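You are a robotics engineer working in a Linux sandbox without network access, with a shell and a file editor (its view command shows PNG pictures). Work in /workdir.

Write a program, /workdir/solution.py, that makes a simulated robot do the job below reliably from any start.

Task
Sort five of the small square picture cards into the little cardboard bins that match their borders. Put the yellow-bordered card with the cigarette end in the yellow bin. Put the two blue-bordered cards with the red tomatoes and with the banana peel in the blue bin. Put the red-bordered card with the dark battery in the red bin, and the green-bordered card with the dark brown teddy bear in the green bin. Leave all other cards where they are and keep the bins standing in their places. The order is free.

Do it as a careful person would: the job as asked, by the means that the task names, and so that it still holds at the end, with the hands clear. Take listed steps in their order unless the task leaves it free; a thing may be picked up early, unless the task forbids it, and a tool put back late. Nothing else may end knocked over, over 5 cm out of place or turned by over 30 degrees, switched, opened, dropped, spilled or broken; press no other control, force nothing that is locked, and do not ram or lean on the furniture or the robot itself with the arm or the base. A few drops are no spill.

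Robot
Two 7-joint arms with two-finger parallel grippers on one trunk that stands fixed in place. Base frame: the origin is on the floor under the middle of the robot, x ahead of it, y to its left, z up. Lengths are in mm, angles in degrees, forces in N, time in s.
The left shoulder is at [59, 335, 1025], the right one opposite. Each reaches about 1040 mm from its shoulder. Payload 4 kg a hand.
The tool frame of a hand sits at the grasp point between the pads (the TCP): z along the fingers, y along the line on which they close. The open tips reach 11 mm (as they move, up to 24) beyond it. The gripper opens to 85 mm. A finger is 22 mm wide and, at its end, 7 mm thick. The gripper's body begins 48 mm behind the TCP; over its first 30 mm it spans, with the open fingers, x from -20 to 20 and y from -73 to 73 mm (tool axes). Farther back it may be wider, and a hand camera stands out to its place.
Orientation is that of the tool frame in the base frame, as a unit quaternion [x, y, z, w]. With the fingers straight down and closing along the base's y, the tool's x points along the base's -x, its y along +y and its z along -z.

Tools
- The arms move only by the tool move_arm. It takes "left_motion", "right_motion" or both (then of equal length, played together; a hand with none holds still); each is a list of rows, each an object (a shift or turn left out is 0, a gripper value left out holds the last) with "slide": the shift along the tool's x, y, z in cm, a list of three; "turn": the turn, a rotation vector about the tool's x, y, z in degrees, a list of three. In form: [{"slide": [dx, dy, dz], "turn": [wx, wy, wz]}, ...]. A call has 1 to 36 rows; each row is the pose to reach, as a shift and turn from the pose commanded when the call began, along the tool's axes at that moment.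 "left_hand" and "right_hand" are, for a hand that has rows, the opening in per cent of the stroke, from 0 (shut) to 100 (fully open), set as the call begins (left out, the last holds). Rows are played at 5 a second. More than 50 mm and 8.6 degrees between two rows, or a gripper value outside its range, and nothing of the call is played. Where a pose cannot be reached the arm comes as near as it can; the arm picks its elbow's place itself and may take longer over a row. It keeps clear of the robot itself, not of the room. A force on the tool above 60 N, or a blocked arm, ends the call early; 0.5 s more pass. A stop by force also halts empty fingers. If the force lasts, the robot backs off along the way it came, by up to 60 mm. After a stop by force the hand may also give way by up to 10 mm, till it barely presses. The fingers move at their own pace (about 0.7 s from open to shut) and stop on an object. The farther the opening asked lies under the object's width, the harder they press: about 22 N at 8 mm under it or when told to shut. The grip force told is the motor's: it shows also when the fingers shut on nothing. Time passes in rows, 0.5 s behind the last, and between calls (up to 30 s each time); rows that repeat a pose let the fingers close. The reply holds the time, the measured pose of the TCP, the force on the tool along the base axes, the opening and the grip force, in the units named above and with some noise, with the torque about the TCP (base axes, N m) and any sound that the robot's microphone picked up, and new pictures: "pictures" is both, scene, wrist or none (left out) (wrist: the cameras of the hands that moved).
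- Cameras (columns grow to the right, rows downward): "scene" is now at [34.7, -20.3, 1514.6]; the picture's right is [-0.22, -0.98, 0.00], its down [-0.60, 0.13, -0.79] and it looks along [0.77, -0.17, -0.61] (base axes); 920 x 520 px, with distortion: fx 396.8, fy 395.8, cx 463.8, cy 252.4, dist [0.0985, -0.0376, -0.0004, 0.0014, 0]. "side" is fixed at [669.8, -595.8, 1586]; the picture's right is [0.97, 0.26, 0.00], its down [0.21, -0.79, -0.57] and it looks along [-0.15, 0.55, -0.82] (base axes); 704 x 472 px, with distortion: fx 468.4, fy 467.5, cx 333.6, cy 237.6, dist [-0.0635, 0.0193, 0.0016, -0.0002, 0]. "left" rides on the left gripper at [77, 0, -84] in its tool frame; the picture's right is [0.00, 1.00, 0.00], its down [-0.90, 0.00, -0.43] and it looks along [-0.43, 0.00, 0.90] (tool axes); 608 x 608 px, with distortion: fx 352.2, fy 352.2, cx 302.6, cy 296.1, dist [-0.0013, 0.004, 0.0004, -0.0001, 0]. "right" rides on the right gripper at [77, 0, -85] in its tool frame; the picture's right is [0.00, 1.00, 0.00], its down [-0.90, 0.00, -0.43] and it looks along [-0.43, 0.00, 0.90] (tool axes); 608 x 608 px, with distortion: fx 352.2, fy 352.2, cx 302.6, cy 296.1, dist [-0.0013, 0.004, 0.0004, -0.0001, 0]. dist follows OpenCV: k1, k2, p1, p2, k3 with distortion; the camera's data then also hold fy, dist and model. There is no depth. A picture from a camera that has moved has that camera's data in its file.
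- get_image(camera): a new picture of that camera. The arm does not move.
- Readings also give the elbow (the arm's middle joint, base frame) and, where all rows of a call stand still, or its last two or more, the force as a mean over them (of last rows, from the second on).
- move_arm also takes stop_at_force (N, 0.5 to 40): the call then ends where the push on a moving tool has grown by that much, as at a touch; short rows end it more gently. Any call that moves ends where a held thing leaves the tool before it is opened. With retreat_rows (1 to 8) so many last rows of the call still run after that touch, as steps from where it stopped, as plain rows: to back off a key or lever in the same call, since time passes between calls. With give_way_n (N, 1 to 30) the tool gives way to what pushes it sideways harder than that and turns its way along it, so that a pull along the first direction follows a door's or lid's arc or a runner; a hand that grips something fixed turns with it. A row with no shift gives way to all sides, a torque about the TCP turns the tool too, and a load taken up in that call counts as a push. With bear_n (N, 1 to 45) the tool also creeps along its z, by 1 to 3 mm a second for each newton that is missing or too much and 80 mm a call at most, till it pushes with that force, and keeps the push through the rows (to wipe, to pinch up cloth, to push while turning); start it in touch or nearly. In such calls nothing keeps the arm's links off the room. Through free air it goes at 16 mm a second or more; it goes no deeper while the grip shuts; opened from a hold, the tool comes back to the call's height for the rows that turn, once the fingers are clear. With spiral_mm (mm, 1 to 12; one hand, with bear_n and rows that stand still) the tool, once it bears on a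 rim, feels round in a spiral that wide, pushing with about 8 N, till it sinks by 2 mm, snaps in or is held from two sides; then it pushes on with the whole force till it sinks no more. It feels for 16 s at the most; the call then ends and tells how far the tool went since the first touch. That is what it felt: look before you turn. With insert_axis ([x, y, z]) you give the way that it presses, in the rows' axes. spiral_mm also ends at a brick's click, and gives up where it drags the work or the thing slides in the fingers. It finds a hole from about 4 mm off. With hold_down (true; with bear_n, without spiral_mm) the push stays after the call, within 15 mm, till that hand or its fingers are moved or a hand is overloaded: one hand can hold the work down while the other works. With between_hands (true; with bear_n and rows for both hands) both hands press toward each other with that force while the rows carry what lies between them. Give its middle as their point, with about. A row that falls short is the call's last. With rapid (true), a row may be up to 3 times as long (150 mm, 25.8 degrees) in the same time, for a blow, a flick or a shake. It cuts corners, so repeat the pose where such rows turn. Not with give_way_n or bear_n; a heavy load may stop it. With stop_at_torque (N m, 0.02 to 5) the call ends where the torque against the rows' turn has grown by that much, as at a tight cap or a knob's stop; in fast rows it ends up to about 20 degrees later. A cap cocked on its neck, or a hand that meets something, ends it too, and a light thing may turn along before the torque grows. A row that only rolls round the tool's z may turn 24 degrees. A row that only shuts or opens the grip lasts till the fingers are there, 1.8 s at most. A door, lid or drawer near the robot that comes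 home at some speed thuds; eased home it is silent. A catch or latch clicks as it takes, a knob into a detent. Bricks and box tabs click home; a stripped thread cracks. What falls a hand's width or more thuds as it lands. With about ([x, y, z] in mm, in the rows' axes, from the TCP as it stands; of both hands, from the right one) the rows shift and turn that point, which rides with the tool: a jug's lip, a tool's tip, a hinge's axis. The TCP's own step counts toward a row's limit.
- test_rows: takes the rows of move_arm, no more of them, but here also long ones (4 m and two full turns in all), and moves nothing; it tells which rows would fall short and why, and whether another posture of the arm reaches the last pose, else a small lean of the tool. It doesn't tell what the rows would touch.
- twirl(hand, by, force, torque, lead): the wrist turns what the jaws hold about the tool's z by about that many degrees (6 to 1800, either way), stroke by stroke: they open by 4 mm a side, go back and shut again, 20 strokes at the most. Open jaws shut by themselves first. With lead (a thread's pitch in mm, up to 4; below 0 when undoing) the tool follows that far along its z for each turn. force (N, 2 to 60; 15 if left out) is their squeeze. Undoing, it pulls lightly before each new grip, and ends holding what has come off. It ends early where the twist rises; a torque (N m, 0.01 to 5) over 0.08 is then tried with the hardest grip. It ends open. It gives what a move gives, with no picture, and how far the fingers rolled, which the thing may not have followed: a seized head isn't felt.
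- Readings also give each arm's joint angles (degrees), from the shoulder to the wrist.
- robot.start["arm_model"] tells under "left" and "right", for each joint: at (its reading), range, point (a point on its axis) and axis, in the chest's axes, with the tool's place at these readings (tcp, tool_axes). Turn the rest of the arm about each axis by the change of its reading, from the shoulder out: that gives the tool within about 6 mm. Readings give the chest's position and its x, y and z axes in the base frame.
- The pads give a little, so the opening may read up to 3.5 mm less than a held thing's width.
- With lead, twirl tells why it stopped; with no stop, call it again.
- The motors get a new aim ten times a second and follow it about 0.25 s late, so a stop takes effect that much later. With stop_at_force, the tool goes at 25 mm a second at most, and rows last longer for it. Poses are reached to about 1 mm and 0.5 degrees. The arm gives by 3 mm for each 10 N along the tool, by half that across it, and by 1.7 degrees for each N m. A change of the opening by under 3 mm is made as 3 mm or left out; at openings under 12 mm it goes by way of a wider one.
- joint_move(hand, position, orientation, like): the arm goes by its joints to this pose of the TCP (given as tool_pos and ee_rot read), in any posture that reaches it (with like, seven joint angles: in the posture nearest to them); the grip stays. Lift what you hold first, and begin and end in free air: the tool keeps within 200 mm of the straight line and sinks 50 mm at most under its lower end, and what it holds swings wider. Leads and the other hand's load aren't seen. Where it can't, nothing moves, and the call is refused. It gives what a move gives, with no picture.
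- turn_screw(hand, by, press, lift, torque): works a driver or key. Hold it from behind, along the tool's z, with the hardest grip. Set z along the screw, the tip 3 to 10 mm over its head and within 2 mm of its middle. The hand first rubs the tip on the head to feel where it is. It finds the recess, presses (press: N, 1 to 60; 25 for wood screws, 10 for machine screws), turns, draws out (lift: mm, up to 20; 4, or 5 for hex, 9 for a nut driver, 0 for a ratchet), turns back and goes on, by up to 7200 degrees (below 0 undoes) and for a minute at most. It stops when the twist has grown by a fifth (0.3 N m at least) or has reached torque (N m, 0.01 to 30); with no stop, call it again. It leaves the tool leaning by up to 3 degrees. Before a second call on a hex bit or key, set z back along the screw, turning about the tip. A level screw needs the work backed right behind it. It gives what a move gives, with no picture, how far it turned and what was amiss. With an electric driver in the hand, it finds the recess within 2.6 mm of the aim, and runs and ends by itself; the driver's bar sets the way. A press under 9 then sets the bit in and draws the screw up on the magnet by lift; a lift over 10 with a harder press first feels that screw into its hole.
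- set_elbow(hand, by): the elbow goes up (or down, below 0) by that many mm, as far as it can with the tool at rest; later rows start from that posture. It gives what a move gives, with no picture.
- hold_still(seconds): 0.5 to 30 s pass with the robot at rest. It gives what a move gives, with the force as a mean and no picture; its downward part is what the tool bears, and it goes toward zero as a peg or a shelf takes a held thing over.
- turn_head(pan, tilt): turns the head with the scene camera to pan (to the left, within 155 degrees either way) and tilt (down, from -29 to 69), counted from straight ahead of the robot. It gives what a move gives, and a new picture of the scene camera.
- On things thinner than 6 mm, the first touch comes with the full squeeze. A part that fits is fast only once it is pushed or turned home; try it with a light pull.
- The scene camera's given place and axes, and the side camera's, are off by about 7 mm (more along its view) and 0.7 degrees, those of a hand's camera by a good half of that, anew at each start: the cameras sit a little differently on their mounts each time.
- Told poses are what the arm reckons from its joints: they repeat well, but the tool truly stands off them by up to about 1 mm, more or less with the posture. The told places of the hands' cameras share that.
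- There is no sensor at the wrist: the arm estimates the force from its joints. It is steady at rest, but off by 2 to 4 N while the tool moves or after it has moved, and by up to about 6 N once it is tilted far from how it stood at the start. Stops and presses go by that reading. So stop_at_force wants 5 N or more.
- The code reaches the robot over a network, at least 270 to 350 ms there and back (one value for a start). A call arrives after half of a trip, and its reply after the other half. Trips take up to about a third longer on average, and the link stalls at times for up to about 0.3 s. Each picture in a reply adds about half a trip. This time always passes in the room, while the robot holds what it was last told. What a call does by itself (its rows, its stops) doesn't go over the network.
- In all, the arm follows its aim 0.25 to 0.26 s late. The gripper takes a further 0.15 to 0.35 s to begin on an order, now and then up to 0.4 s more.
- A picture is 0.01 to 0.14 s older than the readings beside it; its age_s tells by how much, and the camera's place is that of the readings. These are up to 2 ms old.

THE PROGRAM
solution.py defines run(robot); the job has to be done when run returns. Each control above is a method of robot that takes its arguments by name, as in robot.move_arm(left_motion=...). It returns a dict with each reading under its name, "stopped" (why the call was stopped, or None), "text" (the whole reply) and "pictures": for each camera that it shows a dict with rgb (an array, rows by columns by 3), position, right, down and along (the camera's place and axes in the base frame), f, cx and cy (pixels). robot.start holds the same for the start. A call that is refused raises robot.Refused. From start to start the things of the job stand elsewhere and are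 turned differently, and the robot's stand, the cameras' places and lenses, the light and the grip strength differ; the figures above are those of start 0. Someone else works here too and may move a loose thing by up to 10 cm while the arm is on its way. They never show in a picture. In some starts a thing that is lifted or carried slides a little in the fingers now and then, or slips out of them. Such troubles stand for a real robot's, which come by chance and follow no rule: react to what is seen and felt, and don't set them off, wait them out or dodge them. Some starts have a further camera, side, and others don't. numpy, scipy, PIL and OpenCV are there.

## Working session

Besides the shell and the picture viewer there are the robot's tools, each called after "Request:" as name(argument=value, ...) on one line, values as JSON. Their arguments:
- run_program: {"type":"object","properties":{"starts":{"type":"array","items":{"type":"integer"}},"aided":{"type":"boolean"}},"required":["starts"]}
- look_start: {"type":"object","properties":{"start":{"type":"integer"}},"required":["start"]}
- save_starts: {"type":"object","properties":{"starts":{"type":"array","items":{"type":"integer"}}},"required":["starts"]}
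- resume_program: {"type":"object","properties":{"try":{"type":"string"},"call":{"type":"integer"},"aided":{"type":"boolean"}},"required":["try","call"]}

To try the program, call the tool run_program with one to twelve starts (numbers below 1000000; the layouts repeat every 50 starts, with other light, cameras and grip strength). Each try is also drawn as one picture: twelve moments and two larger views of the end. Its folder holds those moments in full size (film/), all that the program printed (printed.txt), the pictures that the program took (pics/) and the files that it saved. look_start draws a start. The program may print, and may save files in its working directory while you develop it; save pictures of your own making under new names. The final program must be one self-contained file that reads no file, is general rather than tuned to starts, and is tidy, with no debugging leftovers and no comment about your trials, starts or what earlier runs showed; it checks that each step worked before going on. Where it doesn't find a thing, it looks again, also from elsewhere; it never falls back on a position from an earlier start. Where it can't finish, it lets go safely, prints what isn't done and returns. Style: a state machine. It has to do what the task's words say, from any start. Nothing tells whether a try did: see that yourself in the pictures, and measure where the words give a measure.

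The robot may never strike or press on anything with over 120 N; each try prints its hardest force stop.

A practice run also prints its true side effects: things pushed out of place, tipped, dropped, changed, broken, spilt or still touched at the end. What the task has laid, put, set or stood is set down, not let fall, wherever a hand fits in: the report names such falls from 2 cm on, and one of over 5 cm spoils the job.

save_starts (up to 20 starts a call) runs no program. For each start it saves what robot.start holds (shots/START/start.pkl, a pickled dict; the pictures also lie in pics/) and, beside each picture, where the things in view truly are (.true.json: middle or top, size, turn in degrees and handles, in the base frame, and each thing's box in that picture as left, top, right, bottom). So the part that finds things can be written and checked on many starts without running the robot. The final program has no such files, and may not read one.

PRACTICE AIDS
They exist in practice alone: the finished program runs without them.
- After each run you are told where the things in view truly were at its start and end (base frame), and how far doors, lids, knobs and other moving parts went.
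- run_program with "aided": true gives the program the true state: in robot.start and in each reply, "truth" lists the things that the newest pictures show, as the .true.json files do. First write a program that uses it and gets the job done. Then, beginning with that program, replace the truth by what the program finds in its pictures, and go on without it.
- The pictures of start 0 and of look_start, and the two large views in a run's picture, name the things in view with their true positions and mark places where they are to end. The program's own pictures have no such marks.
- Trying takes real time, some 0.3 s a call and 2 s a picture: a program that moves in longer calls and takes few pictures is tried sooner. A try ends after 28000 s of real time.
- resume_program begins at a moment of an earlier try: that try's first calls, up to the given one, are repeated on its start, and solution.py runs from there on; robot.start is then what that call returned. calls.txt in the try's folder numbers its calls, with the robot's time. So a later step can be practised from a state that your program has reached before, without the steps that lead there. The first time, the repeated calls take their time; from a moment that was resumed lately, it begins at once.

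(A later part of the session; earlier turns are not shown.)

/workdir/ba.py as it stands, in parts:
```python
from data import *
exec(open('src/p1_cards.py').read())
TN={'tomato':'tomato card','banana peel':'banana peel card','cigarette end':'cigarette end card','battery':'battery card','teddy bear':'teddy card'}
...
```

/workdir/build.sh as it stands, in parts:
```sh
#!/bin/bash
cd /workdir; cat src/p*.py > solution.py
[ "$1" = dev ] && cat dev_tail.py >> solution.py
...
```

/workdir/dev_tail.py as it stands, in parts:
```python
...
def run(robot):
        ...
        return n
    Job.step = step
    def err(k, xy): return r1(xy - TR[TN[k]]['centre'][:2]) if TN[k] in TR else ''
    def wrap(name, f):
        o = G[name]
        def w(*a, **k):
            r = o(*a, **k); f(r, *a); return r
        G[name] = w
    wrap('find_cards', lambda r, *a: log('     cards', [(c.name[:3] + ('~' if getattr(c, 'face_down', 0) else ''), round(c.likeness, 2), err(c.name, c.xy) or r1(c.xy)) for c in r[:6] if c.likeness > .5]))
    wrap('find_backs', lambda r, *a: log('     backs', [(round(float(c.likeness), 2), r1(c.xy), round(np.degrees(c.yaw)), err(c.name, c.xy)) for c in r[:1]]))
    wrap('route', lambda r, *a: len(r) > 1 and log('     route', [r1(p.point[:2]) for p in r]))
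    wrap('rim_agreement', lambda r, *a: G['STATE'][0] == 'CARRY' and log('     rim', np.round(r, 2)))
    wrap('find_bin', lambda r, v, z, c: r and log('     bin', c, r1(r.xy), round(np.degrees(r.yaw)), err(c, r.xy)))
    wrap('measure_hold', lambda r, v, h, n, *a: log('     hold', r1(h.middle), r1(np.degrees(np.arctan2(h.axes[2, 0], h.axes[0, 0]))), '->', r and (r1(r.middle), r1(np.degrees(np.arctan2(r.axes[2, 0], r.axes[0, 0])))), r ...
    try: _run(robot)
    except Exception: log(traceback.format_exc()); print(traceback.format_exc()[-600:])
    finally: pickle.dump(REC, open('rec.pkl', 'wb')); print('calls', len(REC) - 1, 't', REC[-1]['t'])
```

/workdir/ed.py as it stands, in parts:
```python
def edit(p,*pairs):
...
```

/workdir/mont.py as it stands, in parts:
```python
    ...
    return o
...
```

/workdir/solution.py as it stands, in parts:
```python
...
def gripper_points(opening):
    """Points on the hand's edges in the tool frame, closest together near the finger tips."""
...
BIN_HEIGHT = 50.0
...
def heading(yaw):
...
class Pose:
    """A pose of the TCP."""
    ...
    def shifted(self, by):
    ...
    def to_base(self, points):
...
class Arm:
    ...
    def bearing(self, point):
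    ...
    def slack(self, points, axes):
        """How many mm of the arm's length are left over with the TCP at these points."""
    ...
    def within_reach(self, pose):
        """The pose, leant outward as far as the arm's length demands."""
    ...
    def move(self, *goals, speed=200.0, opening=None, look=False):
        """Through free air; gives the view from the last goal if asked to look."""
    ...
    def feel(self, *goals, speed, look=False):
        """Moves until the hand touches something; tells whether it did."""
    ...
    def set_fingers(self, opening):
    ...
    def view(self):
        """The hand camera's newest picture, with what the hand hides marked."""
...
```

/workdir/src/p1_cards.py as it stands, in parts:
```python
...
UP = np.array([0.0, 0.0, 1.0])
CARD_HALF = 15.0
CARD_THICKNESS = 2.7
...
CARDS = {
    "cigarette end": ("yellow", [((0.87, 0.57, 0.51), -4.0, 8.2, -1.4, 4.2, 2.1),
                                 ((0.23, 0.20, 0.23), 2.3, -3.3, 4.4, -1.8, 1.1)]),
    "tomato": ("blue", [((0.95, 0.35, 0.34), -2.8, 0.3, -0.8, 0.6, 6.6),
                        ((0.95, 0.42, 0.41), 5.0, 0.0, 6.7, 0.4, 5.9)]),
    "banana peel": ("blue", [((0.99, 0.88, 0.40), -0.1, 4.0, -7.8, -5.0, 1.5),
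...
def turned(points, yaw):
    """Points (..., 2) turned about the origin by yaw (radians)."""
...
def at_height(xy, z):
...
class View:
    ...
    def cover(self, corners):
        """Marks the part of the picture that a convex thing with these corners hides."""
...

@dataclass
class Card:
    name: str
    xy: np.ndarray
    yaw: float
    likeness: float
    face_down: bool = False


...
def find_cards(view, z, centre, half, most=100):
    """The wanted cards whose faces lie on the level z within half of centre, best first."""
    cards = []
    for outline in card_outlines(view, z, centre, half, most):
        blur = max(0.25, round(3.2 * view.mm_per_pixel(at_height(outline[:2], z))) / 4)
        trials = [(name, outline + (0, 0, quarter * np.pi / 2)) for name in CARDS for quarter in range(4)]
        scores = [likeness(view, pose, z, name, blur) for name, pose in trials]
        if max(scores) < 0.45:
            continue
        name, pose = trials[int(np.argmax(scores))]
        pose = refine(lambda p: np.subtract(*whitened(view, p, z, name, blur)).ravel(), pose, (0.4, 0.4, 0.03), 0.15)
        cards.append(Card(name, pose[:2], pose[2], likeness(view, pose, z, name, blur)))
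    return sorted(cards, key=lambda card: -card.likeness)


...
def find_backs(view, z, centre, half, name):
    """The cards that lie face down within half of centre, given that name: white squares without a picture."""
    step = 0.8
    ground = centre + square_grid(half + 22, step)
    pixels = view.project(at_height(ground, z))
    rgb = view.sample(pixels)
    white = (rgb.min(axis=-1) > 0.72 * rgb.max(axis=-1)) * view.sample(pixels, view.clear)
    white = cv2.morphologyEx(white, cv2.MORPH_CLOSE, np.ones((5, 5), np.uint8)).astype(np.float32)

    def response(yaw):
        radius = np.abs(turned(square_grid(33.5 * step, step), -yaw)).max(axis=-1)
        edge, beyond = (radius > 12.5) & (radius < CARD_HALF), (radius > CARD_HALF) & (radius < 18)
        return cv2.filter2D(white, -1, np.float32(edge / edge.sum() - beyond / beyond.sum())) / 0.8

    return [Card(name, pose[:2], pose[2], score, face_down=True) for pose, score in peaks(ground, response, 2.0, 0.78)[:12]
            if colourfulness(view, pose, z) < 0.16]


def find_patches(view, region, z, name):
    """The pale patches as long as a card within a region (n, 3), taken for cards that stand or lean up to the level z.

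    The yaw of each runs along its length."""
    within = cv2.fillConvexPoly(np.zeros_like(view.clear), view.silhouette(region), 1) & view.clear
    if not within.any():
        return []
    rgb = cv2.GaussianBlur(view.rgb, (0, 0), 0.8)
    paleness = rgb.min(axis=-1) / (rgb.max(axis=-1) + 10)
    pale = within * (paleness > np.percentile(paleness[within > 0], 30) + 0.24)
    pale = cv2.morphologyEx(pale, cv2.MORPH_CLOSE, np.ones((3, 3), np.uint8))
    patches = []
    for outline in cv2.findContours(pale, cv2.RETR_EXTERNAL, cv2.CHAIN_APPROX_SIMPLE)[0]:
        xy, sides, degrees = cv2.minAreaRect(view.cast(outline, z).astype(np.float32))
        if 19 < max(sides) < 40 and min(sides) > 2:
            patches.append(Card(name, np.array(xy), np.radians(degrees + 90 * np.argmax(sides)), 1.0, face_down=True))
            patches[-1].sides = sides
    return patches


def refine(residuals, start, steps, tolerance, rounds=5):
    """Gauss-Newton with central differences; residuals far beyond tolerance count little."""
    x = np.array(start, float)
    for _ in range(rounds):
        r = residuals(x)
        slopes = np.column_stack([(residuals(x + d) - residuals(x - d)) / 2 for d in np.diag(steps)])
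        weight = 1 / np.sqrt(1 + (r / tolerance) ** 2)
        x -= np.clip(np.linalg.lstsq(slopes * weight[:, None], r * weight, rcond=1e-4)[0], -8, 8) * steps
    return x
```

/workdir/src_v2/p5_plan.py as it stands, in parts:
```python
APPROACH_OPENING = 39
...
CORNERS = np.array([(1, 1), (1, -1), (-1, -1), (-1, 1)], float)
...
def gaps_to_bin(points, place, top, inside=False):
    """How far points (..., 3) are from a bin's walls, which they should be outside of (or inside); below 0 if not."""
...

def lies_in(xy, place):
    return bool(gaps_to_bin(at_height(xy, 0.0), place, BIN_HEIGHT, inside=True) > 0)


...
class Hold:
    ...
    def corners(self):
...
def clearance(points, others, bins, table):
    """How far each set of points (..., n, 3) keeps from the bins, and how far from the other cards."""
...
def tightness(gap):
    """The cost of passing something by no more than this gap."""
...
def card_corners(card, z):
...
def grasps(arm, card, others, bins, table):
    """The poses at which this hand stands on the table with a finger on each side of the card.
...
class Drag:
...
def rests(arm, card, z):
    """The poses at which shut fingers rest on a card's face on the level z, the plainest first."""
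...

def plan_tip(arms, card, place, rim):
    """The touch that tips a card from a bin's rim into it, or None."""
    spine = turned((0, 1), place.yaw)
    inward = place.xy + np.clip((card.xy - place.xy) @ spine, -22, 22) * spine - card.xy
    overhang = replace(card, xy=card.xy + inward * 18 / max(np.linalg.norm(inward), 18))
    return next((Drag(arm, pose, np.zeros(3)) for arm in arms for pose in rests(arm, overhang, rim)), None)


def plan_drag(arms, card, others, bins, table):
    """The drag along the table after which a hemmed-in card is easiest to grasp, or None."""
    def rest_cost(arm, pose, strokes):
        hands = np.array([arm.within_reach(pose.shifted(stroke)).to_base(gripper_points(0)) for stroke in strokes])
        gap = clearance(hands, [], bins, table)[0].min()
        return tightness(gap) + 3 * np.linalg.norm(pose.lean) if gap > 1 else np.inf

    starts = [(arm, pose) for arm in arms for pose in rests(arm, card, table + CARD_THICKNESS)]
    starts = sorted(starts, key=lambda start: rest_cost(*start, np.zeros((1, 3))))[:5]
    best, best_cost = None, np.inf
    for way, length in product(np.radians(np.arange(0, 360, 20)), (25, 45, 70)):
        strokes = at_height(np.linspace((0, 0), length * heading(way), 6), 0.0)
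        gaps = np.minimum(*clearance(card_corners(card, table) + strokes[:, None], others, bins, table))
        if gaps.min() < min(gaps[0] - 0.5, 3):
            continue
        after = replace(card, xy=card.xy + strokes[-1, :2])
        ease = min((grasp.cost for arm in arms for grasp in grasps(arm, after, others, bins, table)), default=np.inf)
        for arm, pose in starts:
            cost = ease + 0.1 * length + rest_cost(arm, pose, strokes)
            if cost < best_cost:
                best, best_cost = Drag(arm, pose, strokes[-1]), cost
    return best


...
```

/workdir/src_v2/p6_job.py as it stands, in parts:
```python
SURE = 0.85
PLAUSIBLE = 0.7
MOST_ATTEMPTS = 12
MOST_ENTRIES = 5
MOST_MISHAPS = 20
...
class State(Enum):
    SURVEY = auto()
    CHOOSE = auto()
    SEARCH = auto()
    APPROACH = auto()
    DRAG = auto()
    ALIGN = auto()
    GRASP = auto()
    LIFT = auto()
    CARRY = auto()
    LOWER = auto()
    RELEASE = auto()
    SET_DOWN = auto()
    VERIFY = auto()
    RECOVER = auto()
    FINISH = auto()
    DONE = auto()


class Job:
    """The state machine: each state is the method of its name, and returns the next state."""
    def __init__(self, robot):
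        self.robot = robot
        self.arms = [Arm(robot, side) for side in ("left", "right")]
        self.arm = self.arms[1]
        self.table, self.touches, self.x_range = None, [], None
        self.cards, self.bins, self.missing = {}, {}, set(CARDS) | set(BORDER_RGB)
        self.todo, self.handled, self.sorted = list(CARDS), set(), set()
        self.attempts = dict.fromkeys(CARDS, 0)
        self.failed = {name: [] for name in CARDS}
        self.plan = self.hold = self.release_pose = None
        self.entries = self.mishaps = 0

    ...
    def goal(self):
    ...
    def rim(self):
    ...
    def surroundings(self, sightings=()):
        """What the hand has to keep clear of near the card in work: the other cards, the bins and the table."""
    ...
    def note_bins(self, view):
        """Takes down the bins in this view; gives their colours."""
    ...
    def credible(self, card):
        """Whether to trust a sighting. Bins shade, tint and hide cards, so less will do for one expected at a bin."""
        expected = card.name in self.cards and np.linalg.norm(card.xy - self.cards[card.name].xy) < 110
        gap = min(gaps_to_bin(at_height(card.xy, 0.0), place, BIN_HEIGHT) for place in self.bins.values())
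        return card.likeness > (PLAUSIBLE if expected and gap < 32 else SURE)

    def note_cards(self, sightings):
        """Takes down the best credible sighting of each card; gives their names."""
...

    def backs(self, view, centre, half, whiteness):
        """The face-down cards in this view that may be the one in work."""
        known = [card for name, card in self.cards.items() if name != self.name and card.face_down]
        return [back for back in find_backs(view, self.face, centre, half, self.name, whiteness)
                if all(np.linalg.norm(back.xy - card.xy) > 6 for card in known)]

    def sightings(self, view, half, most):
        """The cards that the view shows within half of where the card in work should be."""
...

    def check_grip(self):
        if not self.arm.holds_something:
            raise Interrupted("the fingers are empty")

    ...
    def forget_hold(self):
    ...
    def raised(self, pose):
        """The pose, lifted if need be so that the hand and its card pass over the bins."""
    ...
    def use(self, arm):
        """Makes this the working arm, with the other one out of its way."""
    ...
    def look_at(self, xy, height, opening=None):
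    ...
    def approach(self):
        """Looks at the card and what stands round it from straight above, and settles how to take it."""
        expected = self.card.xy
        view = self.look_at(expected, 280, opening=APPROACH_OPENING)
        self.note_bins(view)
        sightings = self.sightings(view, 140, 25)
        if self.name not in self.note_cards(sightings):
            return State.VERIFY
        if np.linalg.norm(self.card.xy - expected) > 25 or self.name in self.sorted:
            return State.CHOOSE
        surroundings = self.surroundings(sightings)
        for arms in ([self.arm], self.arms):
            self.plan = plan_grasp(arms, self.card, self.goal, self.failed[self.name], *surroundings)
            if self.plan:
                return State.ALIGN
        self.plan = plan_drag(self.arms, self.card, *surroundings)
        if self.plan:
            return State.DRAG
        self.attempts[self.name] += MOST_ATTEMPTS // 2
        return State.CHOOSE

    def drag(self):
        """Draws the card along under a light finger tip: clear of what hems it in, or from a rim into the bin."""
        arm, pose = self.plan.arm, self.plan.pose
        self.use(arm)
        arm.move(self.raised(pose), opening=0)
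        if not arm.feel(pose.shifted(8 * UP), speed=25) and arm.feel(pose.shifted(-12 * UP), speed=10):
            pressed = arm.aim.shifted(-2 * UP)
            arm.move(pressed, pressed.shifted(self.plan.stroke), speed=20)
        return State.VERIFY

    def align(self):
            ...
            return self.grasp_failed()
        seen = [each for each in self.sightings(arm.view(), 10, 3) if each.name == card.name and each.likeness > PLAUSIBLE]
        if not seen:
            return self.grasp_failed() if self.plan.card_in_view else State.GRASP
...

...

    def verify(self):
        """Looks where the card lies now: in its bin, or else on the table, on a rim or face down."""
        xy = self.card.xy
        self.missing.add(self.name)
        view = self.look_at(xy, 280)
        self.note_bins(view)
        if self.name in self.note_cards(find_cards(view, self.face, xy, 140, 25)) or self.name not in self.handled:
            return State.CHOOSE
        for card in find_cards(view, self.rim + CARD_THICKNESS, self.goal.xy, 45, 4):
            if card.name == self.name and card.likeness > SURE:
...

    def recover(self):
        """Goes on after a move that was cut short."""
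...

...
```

```bash
cd /workdir && cat > /tmp/e2.py <<'EOF'
import sys; sys.path.insert(0,'/workdir')
from ed import edit
edit('src/p1_cards.py',
('''@dataclass
class Card:
    name: str
    xy: np.ndarray
    yaw: float
    likeness: float
    face_down: bool = False
''','''class Lie(Enum):
    FACE_UP = auto()
    FACE_DOWN = auto()
    ON_EDGE = auto()
    ON_RIM = auto()


@dataclass
class Card:
    name: str
    xy: np.ndarray
    yaw: float
    likeness: float
    lie: Lie = Lie.FACE_UP
'''),
("score, face_down=True) for pose","score, Lie.FACE_DOWN) for pose"),
(("def find_patches(","    within = cv2"),'''def find_upended(view, z, region, name, least_width):
    """The cards that stand or lean up to the level z in a region (n, 3), given that name: pale patches of their length.

    The yaw of each runs along its upper edge."""
'''),
("    patches = []\n","    cards = []\n"),
(("        if 19 < max(sides)","\n\n\ndef refine"),'''        if 19 < max(sides) < 40 and min(sides) > least_width:
            cards.append(Card(name, np.array(xy), np.radians(degrees + 90 * np.argmax(sides)), 1.0, Lie.ON_EDGE))
    return cards'''))

edit('src/p5_plan.py',
('''@dataclass
class Drag:
''','''@dataclass
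class Push:
    """A stroke of the shut fingers, from this pose on."""
'''),
(("def plan_tip(","def plan_drag("),'''def stroke_cost(arm, pose, shifts, bins, table):
    """The cost of taking the shut hand from this pose through these shifts; infinite if it would meet a bin."""
    hands = np.array([arm.within_reach(pose.shifted(shift)).to_base(gripper_points(0)) for shift in shifts])
    gap = clearance(hands, [], bins, table)[0].min()
    return tightness(gap) + 3 * np.linalg.norm(pose.lean) if gap > 1 else np.inf


def plan_tip(arms, card, goal, bins, table):
    """The push that tips a card off a rim: into the bin if that is its goal, or else out of it. None if there's none."""
    place = min(bins, key=lambda each: gap_to_bin(card.xy, each))
    spine = turned((0, 1), place.yaw)
    inward = place.xy + np.clip((card.xy - place.xy) @ spine, -22, 22) * spine - card.xy
    overhang = replace(card, xy=card.xy + inward * (18 if place is goal else -12) / max(np.linalg.norm(inward), 18))
    return next((Push(arm, pose.shifted(8 * UP), -20 * UP)
                 for arm in arms for pose in rests(arm, overhang, table + BIN_HEIGHT)), None)


def plan_topple(arms, card, bins, table):
    """The push that lays a standing card flat, into the open and away from the table's front; or None."""
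    best, best_cost = None, np.inf
    for arm, pose in easiest_rests(arms, card, table + 12, bins, table):
        for angle in np.radians(np.arange(0, 360, 15)):
            way = at_height(heading(card.yaw + angle), 0.0)
            fall = CARD_HALF * np.sign(np.sin(angle)) * heading(card.yaw + np.pi / 2)
            blocked = min(gap_to_bin(card.xy + 2 * fall, place) for place in bins) < 5
            cost = stroke_cost(arm, pose, np.linspace(-28 * way, 10 * way, 5), bins, table)
            cost += 20 * abs(np.cos(angle)) + 15 * blocked - 0.1 * fall[0]
            if cost < best_cost:
                best, best_cost = Push(arm, pose.shifted(-28 * way), 38 * way), cost
    return best


'''),
(("    def rest_cost(arm, pose, strokes):","    best, best_cost = None, np.inf\n    for way, length"),
'''    starts = easiest_rests(arms, card, table + CARD_THICKNESS, bins, table)
'''),
("rest_cost(arm, pose, strokes)\n            if","stroke_cost(arm, pose, strokes, bins, table)\n            if"),
("Drag(arm, pose, strokes[-1])","Push(arm, pose, strokes[-1])"),
("def plan_tip(",'''def easiest_rests(arms, card, z, bins, table):
    """A few pairs of an arm and its rest on the card, those with the most room."""
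    pairs = [(arm, pose) for arm in arms for pose in rests(arm, card, z)]
    return sorted(pairs, key=lambda pair: stroke_cost(*pair, [0.0], bins, table))[:5]


def plan_tip('''),
('''def lies_in(xy, place):
''','''def gap_to_bin(xy, place):
    return gaps_to_bin(at_height(xy, 0.0), place, BIN_HEIGHT)


def lies_in(xy, place):
'''))

edit('src/p6_job.py',
("    DRAG = auto()\n","    NUDGE = auto()\n    DRAG = auto()\n"),
("        self.todo, self.handled, self.sorted = list(CARDS), set(), set()\n","        self.todo, self.handled, self.sorted, self.sightings = list(CARDS), set(), set(), []\n"),
("gaps_to_bin(at_height(card.xy, 0.0), place, BIN_HEIGHT) for","gap_to_bin(card.xy, place) for"),
(("    def backs(self","    def check_grip"),'''    def fallen(self, view):
        """Sightings of the card in work as a fall may have left it: on a rim, face down or on edge."""
        xy, top = self.card.xy, self.table + 25
        others = [card for name, card in self.cards.items() if name != self.name]
        on_rim = [replace(card, lie=Lie.ON_RIM) for card in find_cards(view, self.rim + CARD_THICKNESS, xy, 50, 5)
                  if card.name == self.name and card.likeness > SURE]
        backs = [back for back in find_backs(view, self.face, xy, 100, self.name)
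                 if all(np.linalg.norm(back.xy - card.xy) > 12 for card in others if card.lie is not Lie.FACE_UP)]
        for card in others:
            view.cover(card_corners(card, self.face))
        in_goal = find_upended(view, top, self.goal.rim(self.rim, 3), self.name, 6) if gap_to_bin(xy, self.goal) < 25 else []
        for place in self.bins.values():
            view.cover(np.array([place.rim(self.table), place.rim(self.rim)]))
        standing = [card for card in find_upended(view, top, at_height(xy + 110 * CORNERS, top), self.name, 2)
                    if np.linalg.norm(card.xy - xy) < 60]
        return on_rim or backs or standing or in_goal

    def spot(self, view):
        """Takes down what this view shows round the card in work; tells whether the card itself is there."""
        self.note_bins(view)
        self.sightings = find_cards(view, self.face, self.card.xy, 140, 25)
        if self.name in self.note_cards(self.sightings):
            return True
        return self.name in self.handled and self.name in self.note_cards(self.fallen(view))

'''),
(("        view = self.look_at(expected, 280, opening","    def drag(self)"),'''        if not self.spot(self.look_at(expected, 280, opening=APPROACH_OPENING)):
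            return State.VERIFY
        if np.linalg.norm(self.card.xy - expected) > 25 or self.name in self.sorted:
            return State.CHOOSE
        card, arms = self.card, sorted(self.arms, key=lambda arm: arm is not self.arm)
        others, bins, table = self.surroundings(self.sightings)
        if card.lie is Lie.ON_RIM:
            self.plan, state = plan_tip(arms, card, self.goal, bins, table), State.NUDGE
        elif card.lie is Lie.ON_EDGE:
            self.plan, state = plan_topple(arms, card, bins, table), State.NUDGE
        else:
            for arm in arms:
                self.plan = plan_grasp([arm], card, self.goal, self.failed[self.name], others, bins, table)
                if self.plan:
                    return State.ALIGN
            self.plan, state = plan_drag(arms, card, others, bins, table), State.DRAG
        if self.plan:
            return state
        self.attempts[self.name] += MOST_ATTEMPTS // 2
        return State.CHOOSE

    def nudge(self):
        """Gives the card a light push with the shut fingers, so that it comes to lie flat."""
        arm, pose = self.plan.arm, self.plan.pose
        self.use(arm)
        arm.move(self.raised(pose), opening=0)
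        if not arm.feel(pose, speed=25):
            arm.feel(pose.shifted(self.plan.stroke), speed=10)
        return State.VERIFY

'''),
('"""Draws the card along under a light finger tip: clear of what hems it in, or from a rim into the bin."""','"""Draws the card clear of what hems it in, under the shut finger tips."""'),
('''        seen = [each for each in self.sightings(arm.view(), 10, 3) if each.name == card.name and each.likeness > PLAUSIBLE]
''','''        if card.lie is Lie.FACE_DOWN:
            seen = find_backs(arm.view(), self.face, card.xy, 10, card.name)
        else:
            seen = [each for each in find_cards(arm.view(), self.face, card.xy, 10, 3)
                    if each.name == card.name and each.likeness > CONFIRMED]
'''),
("PLAUSIBLE = 0.7\n","PLAUSIBLE = 0.7\nCONFIRMED = 0.6\n"),
(("    def verify(self):","    def recover(self)"),'''    def verify(self):
        """Looks where the card is now, in its bin or elsewhere: from straight above, and then from round about."""
        self.missing.add(self.name)
        for aside in [(0, 0), *(55 * CORNERS)]:
            if self.spot(self.look_at(self.card.xy + aside, 280)):
                break
        return State.CHOOSE

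'''))
EOF
python /tmp/e2.py && sed -i "s/('~' if getattr(c, 'face_down', 0) else '')/''/" dev_tail.py && sed -i "s/^    wrap('route'/    wrap('find_upended', lambda r, *a: r and log('     upended', [(r1(c.xy), round(np.degrees(c.yaw)), err(c.name, c.xy)) for c in r]))\n&/" dev_tail.py && ./build.sh && python -m pyflakes solution.py; grep -n face_down solution.py
cat > exp_edge.py <<'EOF'

FL=set(); _carry=Job.carry; _pg=plan_grasp; LEANS=GRASP_LEANS
def plan_grasp(arms, card, goal, failed, others, bins, table):
    global GRASP_LEANS
    if card.name not in FL:
        GRASP_LEANS=(60,); o=[g for a in arms for g in grasps(a,card,others,bins,table)]; GRASP_LEANS=LEANS
        if o: return min(o,key=lambda g:g.cost)
        FL.add(card.name)
    return _pg(arms, card, goal, failed, others, bins, table)
def carry(self):
    if self.name in FL: return _carry(self)
    FL.add(self.name); arm=self.arm; others,bins,table=self.surroundings(); rng=np.random.default_rng(len(FL)); best=None
    want=rng.choice([8,15,25,60])
    for _ in range(1500):
        xy=np.array([rng.uniform(self.x_range[0]+35,760),rng.uniform(-450,450)]); yaw=arm.bearing(xy)+rng.uniform(-1.9,1.9)
        q=Pose(np.zeros(3),yaw,np.radians(-30)*heading(yaw))
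        pts=q.to_base(np.concatenate([gripper_points(45),self.hold.corners()]))
        q=q.shifted(at_height(xy-q.to_base(self.hold.middle)[:2], table+1-pts[:,2].min()))
        if arm.slack(q.point,q.axes)<15: continue
        a,b=clearance((pts+q.point)[None],others,bins,table)
        if a[0]<5 or min([np.linalg.norm(c.xy-xy) for c in others]+[99])<60: continue
        g=clearance(q.to_base(self.hold.corners())[None],others,bins,table)[0][0]
        if best is None or abs(g-want)<best[0]: best=abs(g-want),q
    q=best[1]
    arm.move(self.raised(Pose(q.point,q.yaw,q.lean*0)).shifted(30*UP)); arm.move(self.raised(q)); arm.feel(q,speed=25); self.forget_hold(); arm.set_fingers(45)
    return State.VERIFY
Job.carry=carry
EOF
cat exp_edge.py dev_tail.py >> solution.py
```

```text
1402 solution.py
python3.13: No module named pyflakes
```

Request:
run_program(starts=[60,61,63], aided=true)

```text
start 60: the program ran to its end; ended at 637 s after 184 calls; force stops 0; side effects: none; picture: runs/016_start60/film.png
truly, at the start (base frame, mm): cigarette end card middle [615.0, 106.0, 761.0], turned -49.0 degrees; yellow other-waste bin middle [844.0, 72.0, 785.0], turned 129.0 degrees; tomato card middle [647.0, 252.0, 761.0], turned -94.0 degrees; blue kitchen waste bin middle [718.0, 375.0, 785.0], turned 9.0 degrees; battery card middle [635.0, 29.0, 761.0], turned 93.0 degrees; red hazardous waste bin middle [782.0, -41.0, 785.0], turned -74.0 degrees; teddy card middle [688.0, -196.0, 761.0], turned -64.0 degrees; green recycling bin middle [780.0, -287.0, 785.0], turned -27.0 degrees; banana peel card middle [706.0, 110.0, 761.0], turned -176.0 degrees
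truly, at the end (base frame, mm): cigarette end card middle [844.0, 76.0, 763.0], turned 49.0 degrees; yellow other-waste bin middle [844.0, 72.0, 785.0], turned 129.0 degrees; tomato card middle [718.0, 374.0, 763.0], turned -172.0 degrees; blue kitchen waste bin middle [718.0, 375.0, 785.0], turned 9.0 degrees; battery card middle [782.0, -45.0, 763.0], turned 106.0 degrees; red hazardous waste bin middle [782.0, -42.0, 785.0], turned -74.0 degrees; teddy card middle [776.0, -290.0, 763.0], turned -26.0 degrees; green recycling bin middle [780.0, -287.0, 785.0], turned -27.0 degrees; banana peel card middle [718.0, 375.0, 766.0], turned 98.0 degrees
LIFT was cut short: stopped in row 6 (right hand): the held thing left the tool; the commanded pose is now the measured one
The battery card slipped out of the fingers.
CARRY was cut short: stopped in row 11 (right hand): the held thing left the tool; the commanded pose is now the measured one
The battery card slipped out of the fingers.
CARRY was cut short: stopped in row 6 (right hand): the held thing left the tool; the commanded pose is now the measured one
The battery card slipped out of the fingers.
calls 182 t 636.4

start 61: the program ran to its end; ended at 677 s after 201 calls; force stops 0; side effects: none; picture: runs/016_start61/film.png
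truly, at the start (base frame, mm): cigarette end card middle [596.0, -64.0, 761.0], turned -33.0 degrees; yellow other-waste bin middle [789.0, 257.0, 785.0], turned 180.0 degrees; tomato card middle [573.0, 210.0, 761.0], turned 139.0 degrees; blue kitchen waste bin middle [614.0, 327.0, 785.0], turned 40.0 degrees; battery card middle [578.0, 66.0, 761.0], turned 99.0 degrees; red hazardous waste bin middle [716.0, -104.0, 785.0], turned 18.0 degrees; teddy card middle [548.0, -356.0, 761.0], turned -57.0 degrees; green recycling bin middle [738.0, -443.0, 785.0], turned 105.0 degrees; banana peel card middle [636.0, 190.0, 761.0], turned 168.0 degrees
truly, at the end (base frame, mm): cigarette end card middle [789.0, 259.0, 763.0], turned 173.0 degrees; yellow other-waste bin middle [789.0, 257.0, 785.0], turned 180.0 degrees; tomato card middle [614.0, 318.0, 763.0], turned 129.0 degrees; blue kitchen waste bin middle [614.0, 327.0, 785.0], turned 40.0 degrees; battery card middle [713.0, -103.0, 763.0], turned -71.0 degrees; red hazardous waste bin middle [717.0, -103.0, 785.0], turned 17.0 degrees; teddy card middle [734.0, -438.0, 763.0], turned 110.0 degrees; green recycling bin middle [738.0, -443.0, 785.0], turned 105.0 degrees; banana peel card middle [616.0, 321.0, 766.0], turned -51.0 degrees
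Not done: the banana peel card was not seen in the blue bin.
calls 199 t 676.7

start 63: the program ran to its end; ended at 609 s after 165 calls; force stops 0; side effects: none; picture: runs/016_start63/film.png
truly, at the start (base frame, mm): cigarette end card middle [850.0, -11.0, 761.0], turned -21.0 degrees; yellow other-waste bin middle [825.0, 120.0, 785.0], turned -90.0 degrees; tomato card middle [607.0, 311.0, 761.0], turned -155.0 degrees; blue kitchen waste bin middle [781.0, 217.0, 785.0], turned 51.0 degrees; battery card middle [663.0, -51.0, 761.0], turned 36.0 degrees; red hazardous waste bin middle [760.0, -4.0, 785.0], turned 143.0 degrees; teddy card middle [801.0, -245.0, 761.0], turned 28.0 degrees; green recycling bin middle [716.0, -140.0, 785.0], turned 107.0 degrees; banana peel card middle [743.0, 378.0, 761.0], turned 58.0 degrees
truly, at the end (base frame, mm): cigarette end card middle [827.0, 119.0, 763.0], turned 167.0 degrees; yellow other-waste bin middle [825.0, 120.0, 785.0], turned -90.0 degrees; tomato card middle [779.0, 213.0, 763.0], turned 141.0 degrees; blue kitchen waste bin middle [781.0, 217.0, 785.0], turned 51.0 degrees; battery card middle [759.0, -5.0, 763.0], turned -37.0 degrees; red hazardous waste bin middle [760.0, -4.0, 785.0], turned 143.0 degrees; teddy card middle [722.0, -137.0, 763.0], turned 108.0 degrees; green recycling bin middle [716.0, -140.0, 785.0], turned 107.0 degrees; banana peel card middle [783.0, 208.0, 766.0], turned -41.0 degrees
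calls 163 t 608.8
```

```bash
cd /workdir && python summ.py '016_*'; grep -h -B8 -A14 '^NUDGE' runs/016_*/log.txt | grep -v 'bin ' | cut -c1-170 | head -100; grep -h cpu runs/016*/log.txt | sort -k2 -n | tail -3
```

```text
016_start60 |cig: pick CARRY VERIFY APPROACH NUDGE VERIFY ok |tom: pick CARRY VERIFY APPROACH NUDGE VERIFY ok |ban: pick CARRY VERIFY APPROACH NUDGE VERIFY ok |bat: pick RECOVER RELEASE VERIFY pick CARRY VERIFY APPROACH NUDGE VERIFY pick CARRY RECOVER RELEASE VERIFY |ted: pick CARRY VERIFY APPROACH NUDGE VERIFY ok |bat: pick CARRY RECOVER RELEASE VERIFY ok |: FINISH
016_start61 |cig: pick CARRY VERIFY APPROACH NUDGE VERIFY ok |tom: pick CARRY VERIFY APPROACH NUDGE VERIFY ok |ban: pick CARRY VERIFY APPROACH NUDGE VERIFY ok SEARCH |bat: pick CARRY VERIFY APPROACH NUDGE VERIFY ok |ted: pick CARRY VERIFY APPROACH NUDGE VERIFY ok |ban: SEARCH |: FINISH
016_start63 |cig: pick CARRY VERIFY APPROACH NUDGE VERIFY ok |tom: pick CARRY VERIFY APPROACH NUDGE VERIFY ok |ban: pick CARRY VERIFY APPROACH NUDGE VERIFY ok |bat: pick CARRY VERIFY APPROACH NUDGE VERIFY ok |ted: pick CARRY VERIFY APPROACH NUDGE VERIFY ok |: FINISH
APPROACH ['cigarette end']
   #21 t94.6 l n15 [651.6, 13.4, 939.2] yaw -28 lean [12.3, -6.6] err [-0.1, -0.1, 0.3] 0.3 op 39.1 0.0 F 1.2 PIC 
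     cards [('ban', 0.99, [-1.4, -0.3]), ('bat', 0.98, [-1.0, -0.4])]
     cards []
     backs []
     upended [([700.7, -16.0], 42, [-0.3, -0.0])]
NUDGE ['cigarette end']
   #22 t98.4 l n4 [682.5, 16.0, 849.8] yaw -28 lean [0.0, 0.0] err [-0.3, -0.0, 0.9] 0.0 op 0.0 17.4 F 0.8  
   #23 t101.9 l n12 [682.5, 16.0, 795.9] yaw -28 lean [0.0, 0.0] err [0.2, -0.3, 0.3] 0.0 op 0.0 17.6 F 1.0  
      TRUTH cigarette end card [701.0, -16.0, 775.0] -> [710.0, -25.0, 761.0] 57.0 0
   #24 t106.8 l n20 [708.0, -12.2, 795.9] yaw -28 lean [0.9, -0.5] err [0.2, -0.9, 0.2] 0.3 op 0.0 17.0 F 0.5  
VERIFY ['cigarette end']
   #25 t109.4 l n5 [708.1, -12.6, 849.9] yaw -28 lean [2.2, -1.2] err [-0.8, -0.1, -0.4] 0.1 op 0.0 17.7 F 1.4  
   #26 t111.4 l n4 [651.4, 13.1, 939.2] yaw -28 lean [12.3, -6.7] err [-0.9, 0.5, -0.2] 0.2 op 0.0 17.5 F 0.9 PIC 
     cards [('ban', 0.99, [-1.3, -0.4]), ('bat', 0.98, [-0.8, -0.4]), ('cig', 0.95, [-0.9, -0.1])]
CHOOSE ['cigarette end']
   plan ('left', -1, 40, -4) 6.5 True
   cpu 3.8
APPROACH ['cigarette end']
--
   plan ('left', 0, 10, -4) 1.3 True
APPROACH ['tomato']
   #50 t197.0 l n2 [594.5, 262.2, 939.2] yaw -7 lean [13.9, -1.8] err [0.5, -0.2, 0.4] 0.3 op 39.1 0.1 F 1.5 PIC 
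     cards [('ban', 0.98, [0.2, -0.3])]
     cards []
     backs []
     upended [([650.9, 252.5], 168, [-0.1, 0.5])]
NUDGE ['tomato']
   #51 t200.3 l n4 [645.3, 225.1, 849.8] yaw -7 lean [0.0, 0.0] err [-0.4, 0.8, -1.2] 0.3 op 0.0 17.4 F 0.7  
   #52 t203.6 l n12 [645.3, 225.1, 795.9] yaw -7 lean [0.0, 0.0] err [0.4, -0.6, 0.6] 0.1 op 0.0 17.7 F 0.4  
      TRUTH tomato card [651.0, 252.0, 775.0] -> [655.0, 270.0, 761.0] 168.0 0
   #53 t208.7 l n21 [652.9, 262.3, 795.9] yaw -7 lean [0.0, 0.0] err [-0.3, -0.2, 0.7] 0.1 op 0.0 17.2 F 2.0  
VERIFY ['tomato']
   #54 t210.8 l n5 [652.7, 262.2, 849.8] yaw -8 lean [0.0, 0.0] err [-0.2, 0.7, 0.4] 0.1 op 0.0 17.5 F 1.5  
   #55 t212.6 l n4 [594.4, 262.2, 939.2] yaw -7 lean [13.9, -1.8] err [0.0, 0.1, 0.1] 0.3 op 0.0 17.9 F 0.9 PIC 
     cards [('ban', 0.99, [0.4, 0.0]), ('tom', 0.98, [-0.4, -0.3])]
CHOOSE ['tomato']
   plan ('left', 0, 10, -4) 1.4 True
APPROACH ['tomato']
   #56 t216.3 l n2 [597.9, 277.7, 939.2] yaw -6 lean [13.9, -1.4] err [0.2, -0.4, -0.1] 0.2 op 38.8 0.1 F 1.2 PIC 
--
   plan ('left', -1, 10, -4) 1.4 True
APPROACH ['banana peel']
   #79 t289.3 l n2 [619.5, -23.4, 939.1] yaw -32 lean [11.8, -7.5] err [0.3, -0.5, 0.5] 0.4 op 39.1 0.0 F 1.5 PIC 
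     cards [('bat', 0.98, [-0.8, -0.0]), ('ted', 0.96, [0.2, 0.0])]
     cards []
     backs []
     upended [([667.0, -55.9], 140, [0.0, 0.1])]
NUDGE ['banana peel']
   #80 t292.6 l n4 [649.1, -77.4, 849.6] yaw -32 lean [0.0, 0.0] err [0.1, 0.6, -0.4] 0.2 op 0.0 17.6 F 1.6  
   #81 t295.9 l n12 [649.1, -77.4, 795.7] yaw -32 lean [0.0, 0.0] err [0.0, -0.2, -0.1] 0.2 op 0.0 17.6 F 0.9  
      TRUTH banana peel card [667.0, -56.0, 775.0] -> [679.0, -43.0, 761.0] 50.0 0
   #82 t301.0 l n21 [673.4, -48.2, 795.7] yaw -32 lean [0.0, 0.0] err [-0.4, 0.6, 0.4] 0.4 op 0.0 17.3 F 1.5  
VERIFY ['banana peel']
   #83 t302.9 l n5 [673.2, -47.9, 849.6] yaw -32 lean [0.2, -0.0] err [0.1, -0.8, -0.0] 0.2 op 0.0 18.3 F 0.8  
   #84 t304.8 l n4 [619.9, -23.3, 939.1] yaw -32 lean [11.8, -7.5] err [0.1, 1.0, 0.4] 0.2 op 0.0 17.7 F 0.8 PIC 
     cards [('ban', 0.98, [-0.7, 0.8]), ('bat', 0.98, [-0.9, 0.2]), ('ted', 0.97, [0.2, 0.1])]
CHOOSE ['banana peel']
   plan ('left', -1, 10, -4) 1.4 True
   cpu 1.6
APPROACH ['banana peel']
   #85 t308.8 l n2 [630.3, -10.8, 939.1] yaw -31 lean [12.0, -7.2] err [-0.0, 0.0, -0.3] 0.2 op 38.8 0.0 F 1.5 PIC 
--
   cpu 2.3
APPROACH ['battery']
   #118 t412.8 r n2 [654.4, -343.8, 933.2] yaw -1 lean [14.0, -0.2] err [-0.3, -0.6, 0.4] 0.3 op 39.1 0.2 F 1.1 PIC 
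     cards [('ted', 0.97, [0.1, 1.6])]
     cards []
     backs []
     upended [([711.1, -340.6], 12, [0.1, 0.4])]
NUDGE ['battery']
   #119 t416.2 r n6 [705.4, -313.2, 849.3] yaw 19 lean [0.0, 0.0] err [-0.3, 0.8, -0.7] 0.2 op 0.0 17.4 F 1.2  
   #120 t419.5 r n12 [705.4, -313.2, 795.4] yaw 19 lean [0.0, 0.0] err [-0.2, 0.2, -0.4] 0.2 op 0.0 17.7 F 1.0  
      TRUTH battery card [711.0, -341.0, 775.0] -> [715.0, -359.0, 761.0] 12.0 180
   #121 t424.5 r n21 [713.1, -350.4, 795.4] yaw 19 lean [0.0, 0.0] err [0.6, -0.4, -0.2] 0.2 op 0.0 16.9 F 1.5  
VERIFY ['battery']
   #122 t426.4 r n5 [713.4, -350.6, 849.4] yaw 19 lean [-0.1, 0.0] err [-0.1, -0.2, 0.0] 0.1 op 0.0 17.5 F 0.9  
   #123 t428.5 r n6 [654.5, -343.9, 933.2] yaw -1 lean [14.0, -0.2] err [-0.5, -0.0, 0.2] 0.4 op 0.0 17.8 F 2.4 PIC 
     cards [('ted', 0.96, [0.3, 1.9])]
     cards []
     backs [(1.11, [715.1, -357.4], 12, [0.1, 1.6])]
     upended [([714.6, -356.1], 102, [-0.4, 2.9])]
CHOOSE ['battery']
   plan ('right', 0, 10, 0) 0.6 True
--
APPROACH ['teddy bear']
   #145 t503.2 r n2 [635.5, -313.4, 933.2] yaw 2 lean [14.0, 0.5] err [0.2, 0.2, -0.4] 0.2 op 39.1 0.1 F 1.6 PIC 
     cards []
     cards []
     backs []
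     upended [([692.1, -307.1], 13, [0.1, 0.9])]
   cpu 1.7
NUDGE ['teddy bear']
   #146 t506.7 r n4 [685.8, -279.9, 849.3] yaw 2 lean [0.0, 0.0] err [-0.3, -0.4, 0.2] 0.3 op 0.0 17.1 F 1.1  
   #147 t510.0 r n12 [685.8, -279.9, 795.4] yaw 2 lean [0.0, 0.0] err [0.4, 0.2, -0.1] 0.3 op 0.0 17.5 F 1.0  
      TRUTH teddy card [692.0, -308.0, 775.0] -> [696.0, -325.0, 761.0] 13.0 0
   #148 t515.1 r n21 [694.4, -316.9, 795.4] yaw 2 lean [0.0, 0.0] err [-0.1, 0.2, 0.3] 0.4 op 0.0 17.4 F 1.2  
VERIFY ['teddy bear']
   #149 t517.0 r n5 [694.3, -316.8, 849.4] yaw 2 lean [0.2, 0.1] err [0.2, 0.1, -0.2] 0.2 op 0.0 17.6 F 2.1  
   #150 t518.8 r n4 [635.7, -313.4, 933.2] yaw 2 lean [14.0, 0.5] err [0.1, -0.9, -0.1] 0.2 op 0.0 17.8 F 1.3 PIC 
   cpu 8.6
   cpu 8.9
   cpu 11.4
```

```bash
cd /workdir && grep -h -B38 -A5 -m1 '^SEARCH' runs/016_start61/log.txt | grep -v 'bin ' | cut -c1-170; grep -h -B4 'cpu \(8\|9\|1[0-9]\)\.' runs/016*/log.txt | cut -c1-120 | tail -20; grep -n -B3 -A1 'TRUTH red' runs/016_start61/log.txt | cut -c1-160
```

```text
     rim [0.73 0.71]
LOWER ['banana peel']
      TRUTH banana peel card [616.0, 321.0, 828.0] -> [616.0, 321.0, 769.0] -51.0 174
   #96 t343.2 l n15 [620.6, 324.1, 793.4] yaw 40 lean [3.7, 1.6] err [-0.5, 0.3, -1.0] 0.3 op 30.0 21.5 F 0.8  
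RELEASE ['banana peel']
      TRUTH banana peel card [616.0, 321.0, 769.0] -> [616.0, 321.0, 766.0] -51.0 180
   #97 t345.4 l n5 [620.4, 324.2, 792.9] yaw 39 lean [3.6, 1.6] err [-0.1, 0.2, -0.1] 0.1 op 35.1 0.0 F 0.7  
VERIFY ['banana peel']
   #98 t347.3 l n5 [620.3, 324.3, 851.1] yaw 39 lean [3.6, 1.6] err [0.1, -0.2, 0.1] 0.2 op 35.1 0.1 F 0.4  
   #99 t349.9 l n9 [562.1, 323.1, 931.9] yaw -1 lean [14.0, -0.2] err [-0.5, 0.5, -0.6] 0.4 op 35.1 0.1 F 0.6 PIC 
     cards []
     cards []
     backs []
   #100 t352.2 l n3 [617.1, 373.2, 931.9] yaw 4 lean [14.0, 1.0] err [-0.5, -0.3, -0.4] 0.3 op 35.1 0.1 F 1.0 PIC 
     cards []
     cards []
     backs []
     upended [([542.0, 225.3], 78, [-74.0, -95.7])]
   #101 t354.6 l n4 [617.5, 272.9, 931.9] yaw -6 lean [13.9, -1.5] err [0.7, -0.1, 0.0] 0.3 op 35.1 0.0 F 1.0 PIC 
     cards []
     cards []
     backs []
     upended [([542.8, 388.0], 96, [-73.2, 67.0])]
   #102 t356.9 l n4 [507.7, 274.1, 931.9] yaw -7 lean [13.9, -1.8] err [-0.0, -0.2, 0.3] 0.2 op 35.1 0.0 F 1.1 PIC 
     cards []
     cards []
     backs []
   #103 t359.3 l n4 [507.2, 372.3, 931.9] yaw 5 lean [13.9, 1.3] err [0.0, 0.4, -0.2] 0.3 op 35.1 0.1 F 1.6 PIC 
     cards []
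     cards []
     backs [(0.79, [614.6, 317.5], 40, [-1.4, -3.5])]
   cpu 3.2
CHOOSE ['banana peel']
SEARCH ['banana peel']
   #104 t361.8 l n4 [560.8, 328.2, 991.9] yaw 0 lean [14.0, -0.1] err [-0.2, -0.6, -0.3] 0.3 op 35.1 0.1 F 0.9 PIC 
     cards []
   #105 t364.1 l n4 [536.4, 412.4, 991.9] yaw 10 lean [13.8, 2.3] err [-0.6, 0.5, -1.1] 0.2 op 35.1 0.0 F 1.8 PIC 
     cards [('ban', 0.97, [-1.4, 0.7]), ('cig', 0.95, [-0.4, 0.1]), ('bat', 0.93, [-0.7, 0.3]), ('bat', 0.7, [358.4, -34
     cards [('ted', 0.96, [0.4, 0.1]), ('cig', 0.96, [-0.7, 0.3]), ('bat', 0.74, [396.3, -640.1]), ('ban', 0.71, [254.1,
   #7 t39.5 l n7 [480.1, 500.0, 1074.9] yaw 0 lean [0.0, 0.0] err [-0.1, 0.2, 0.2] 0.5 op 85.0 0.1 F 0.2  
   table 760.65 missing set()
   cpu 8.6
--
     bin green [737.8, -441.5] 105 [-0.2, 1.5]
     cards [('ban', 0.7, [274.6, -533.6]), ('tom', 0.66, [286.9, -666.6]), ('ted', 0.58, [0.1, 0.4])]
   #120 t409.0 r n6 [842.9, -414.2, 990.0] yaw -6 lean [21.9, -2.3] err [-0.3, -0.7, -1.3] 0.4 op 0.0 29.7 F 1.0 PIC 
     cards [('tom', 0.7, [408.4, -794.7]), ('ban', 0.7, [274.1, -534.6]), ('tom', 0.68, [458.7, -943.4]), ('tom', 0.67, 
   cpu 8.9
--
     bin green [738.2, -441.8] 105 [0.2, 1.2]
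     cards [('ted', 0.94, [1.6, 0.3]), ('ban', 0.68, [276.1, -532.5]), ('tom', 0.65, [288.4, -666.3]), ('bat', 0.65, [22
   #198 t671.9 r n6 [842.9, -414.2, 988.3] yaw -6 lean [21.9, -2.3] err [-0.0, -0.5, -0.1] 0.4 op 35.1 0.0 F 0.2 PIC 
     cards [('ted', 0.95, [-1.4, -0.4]), ('ban', 0.72, [274.1, -533.7]), ('tom', 0.69, [408.6, -795.4]), ('tom', 0.68, [
   cpu 11.4
```

```bash
cd /workdir && python rec.py 3 600 016_start61:99,100,101
```

```text
(no output)
```

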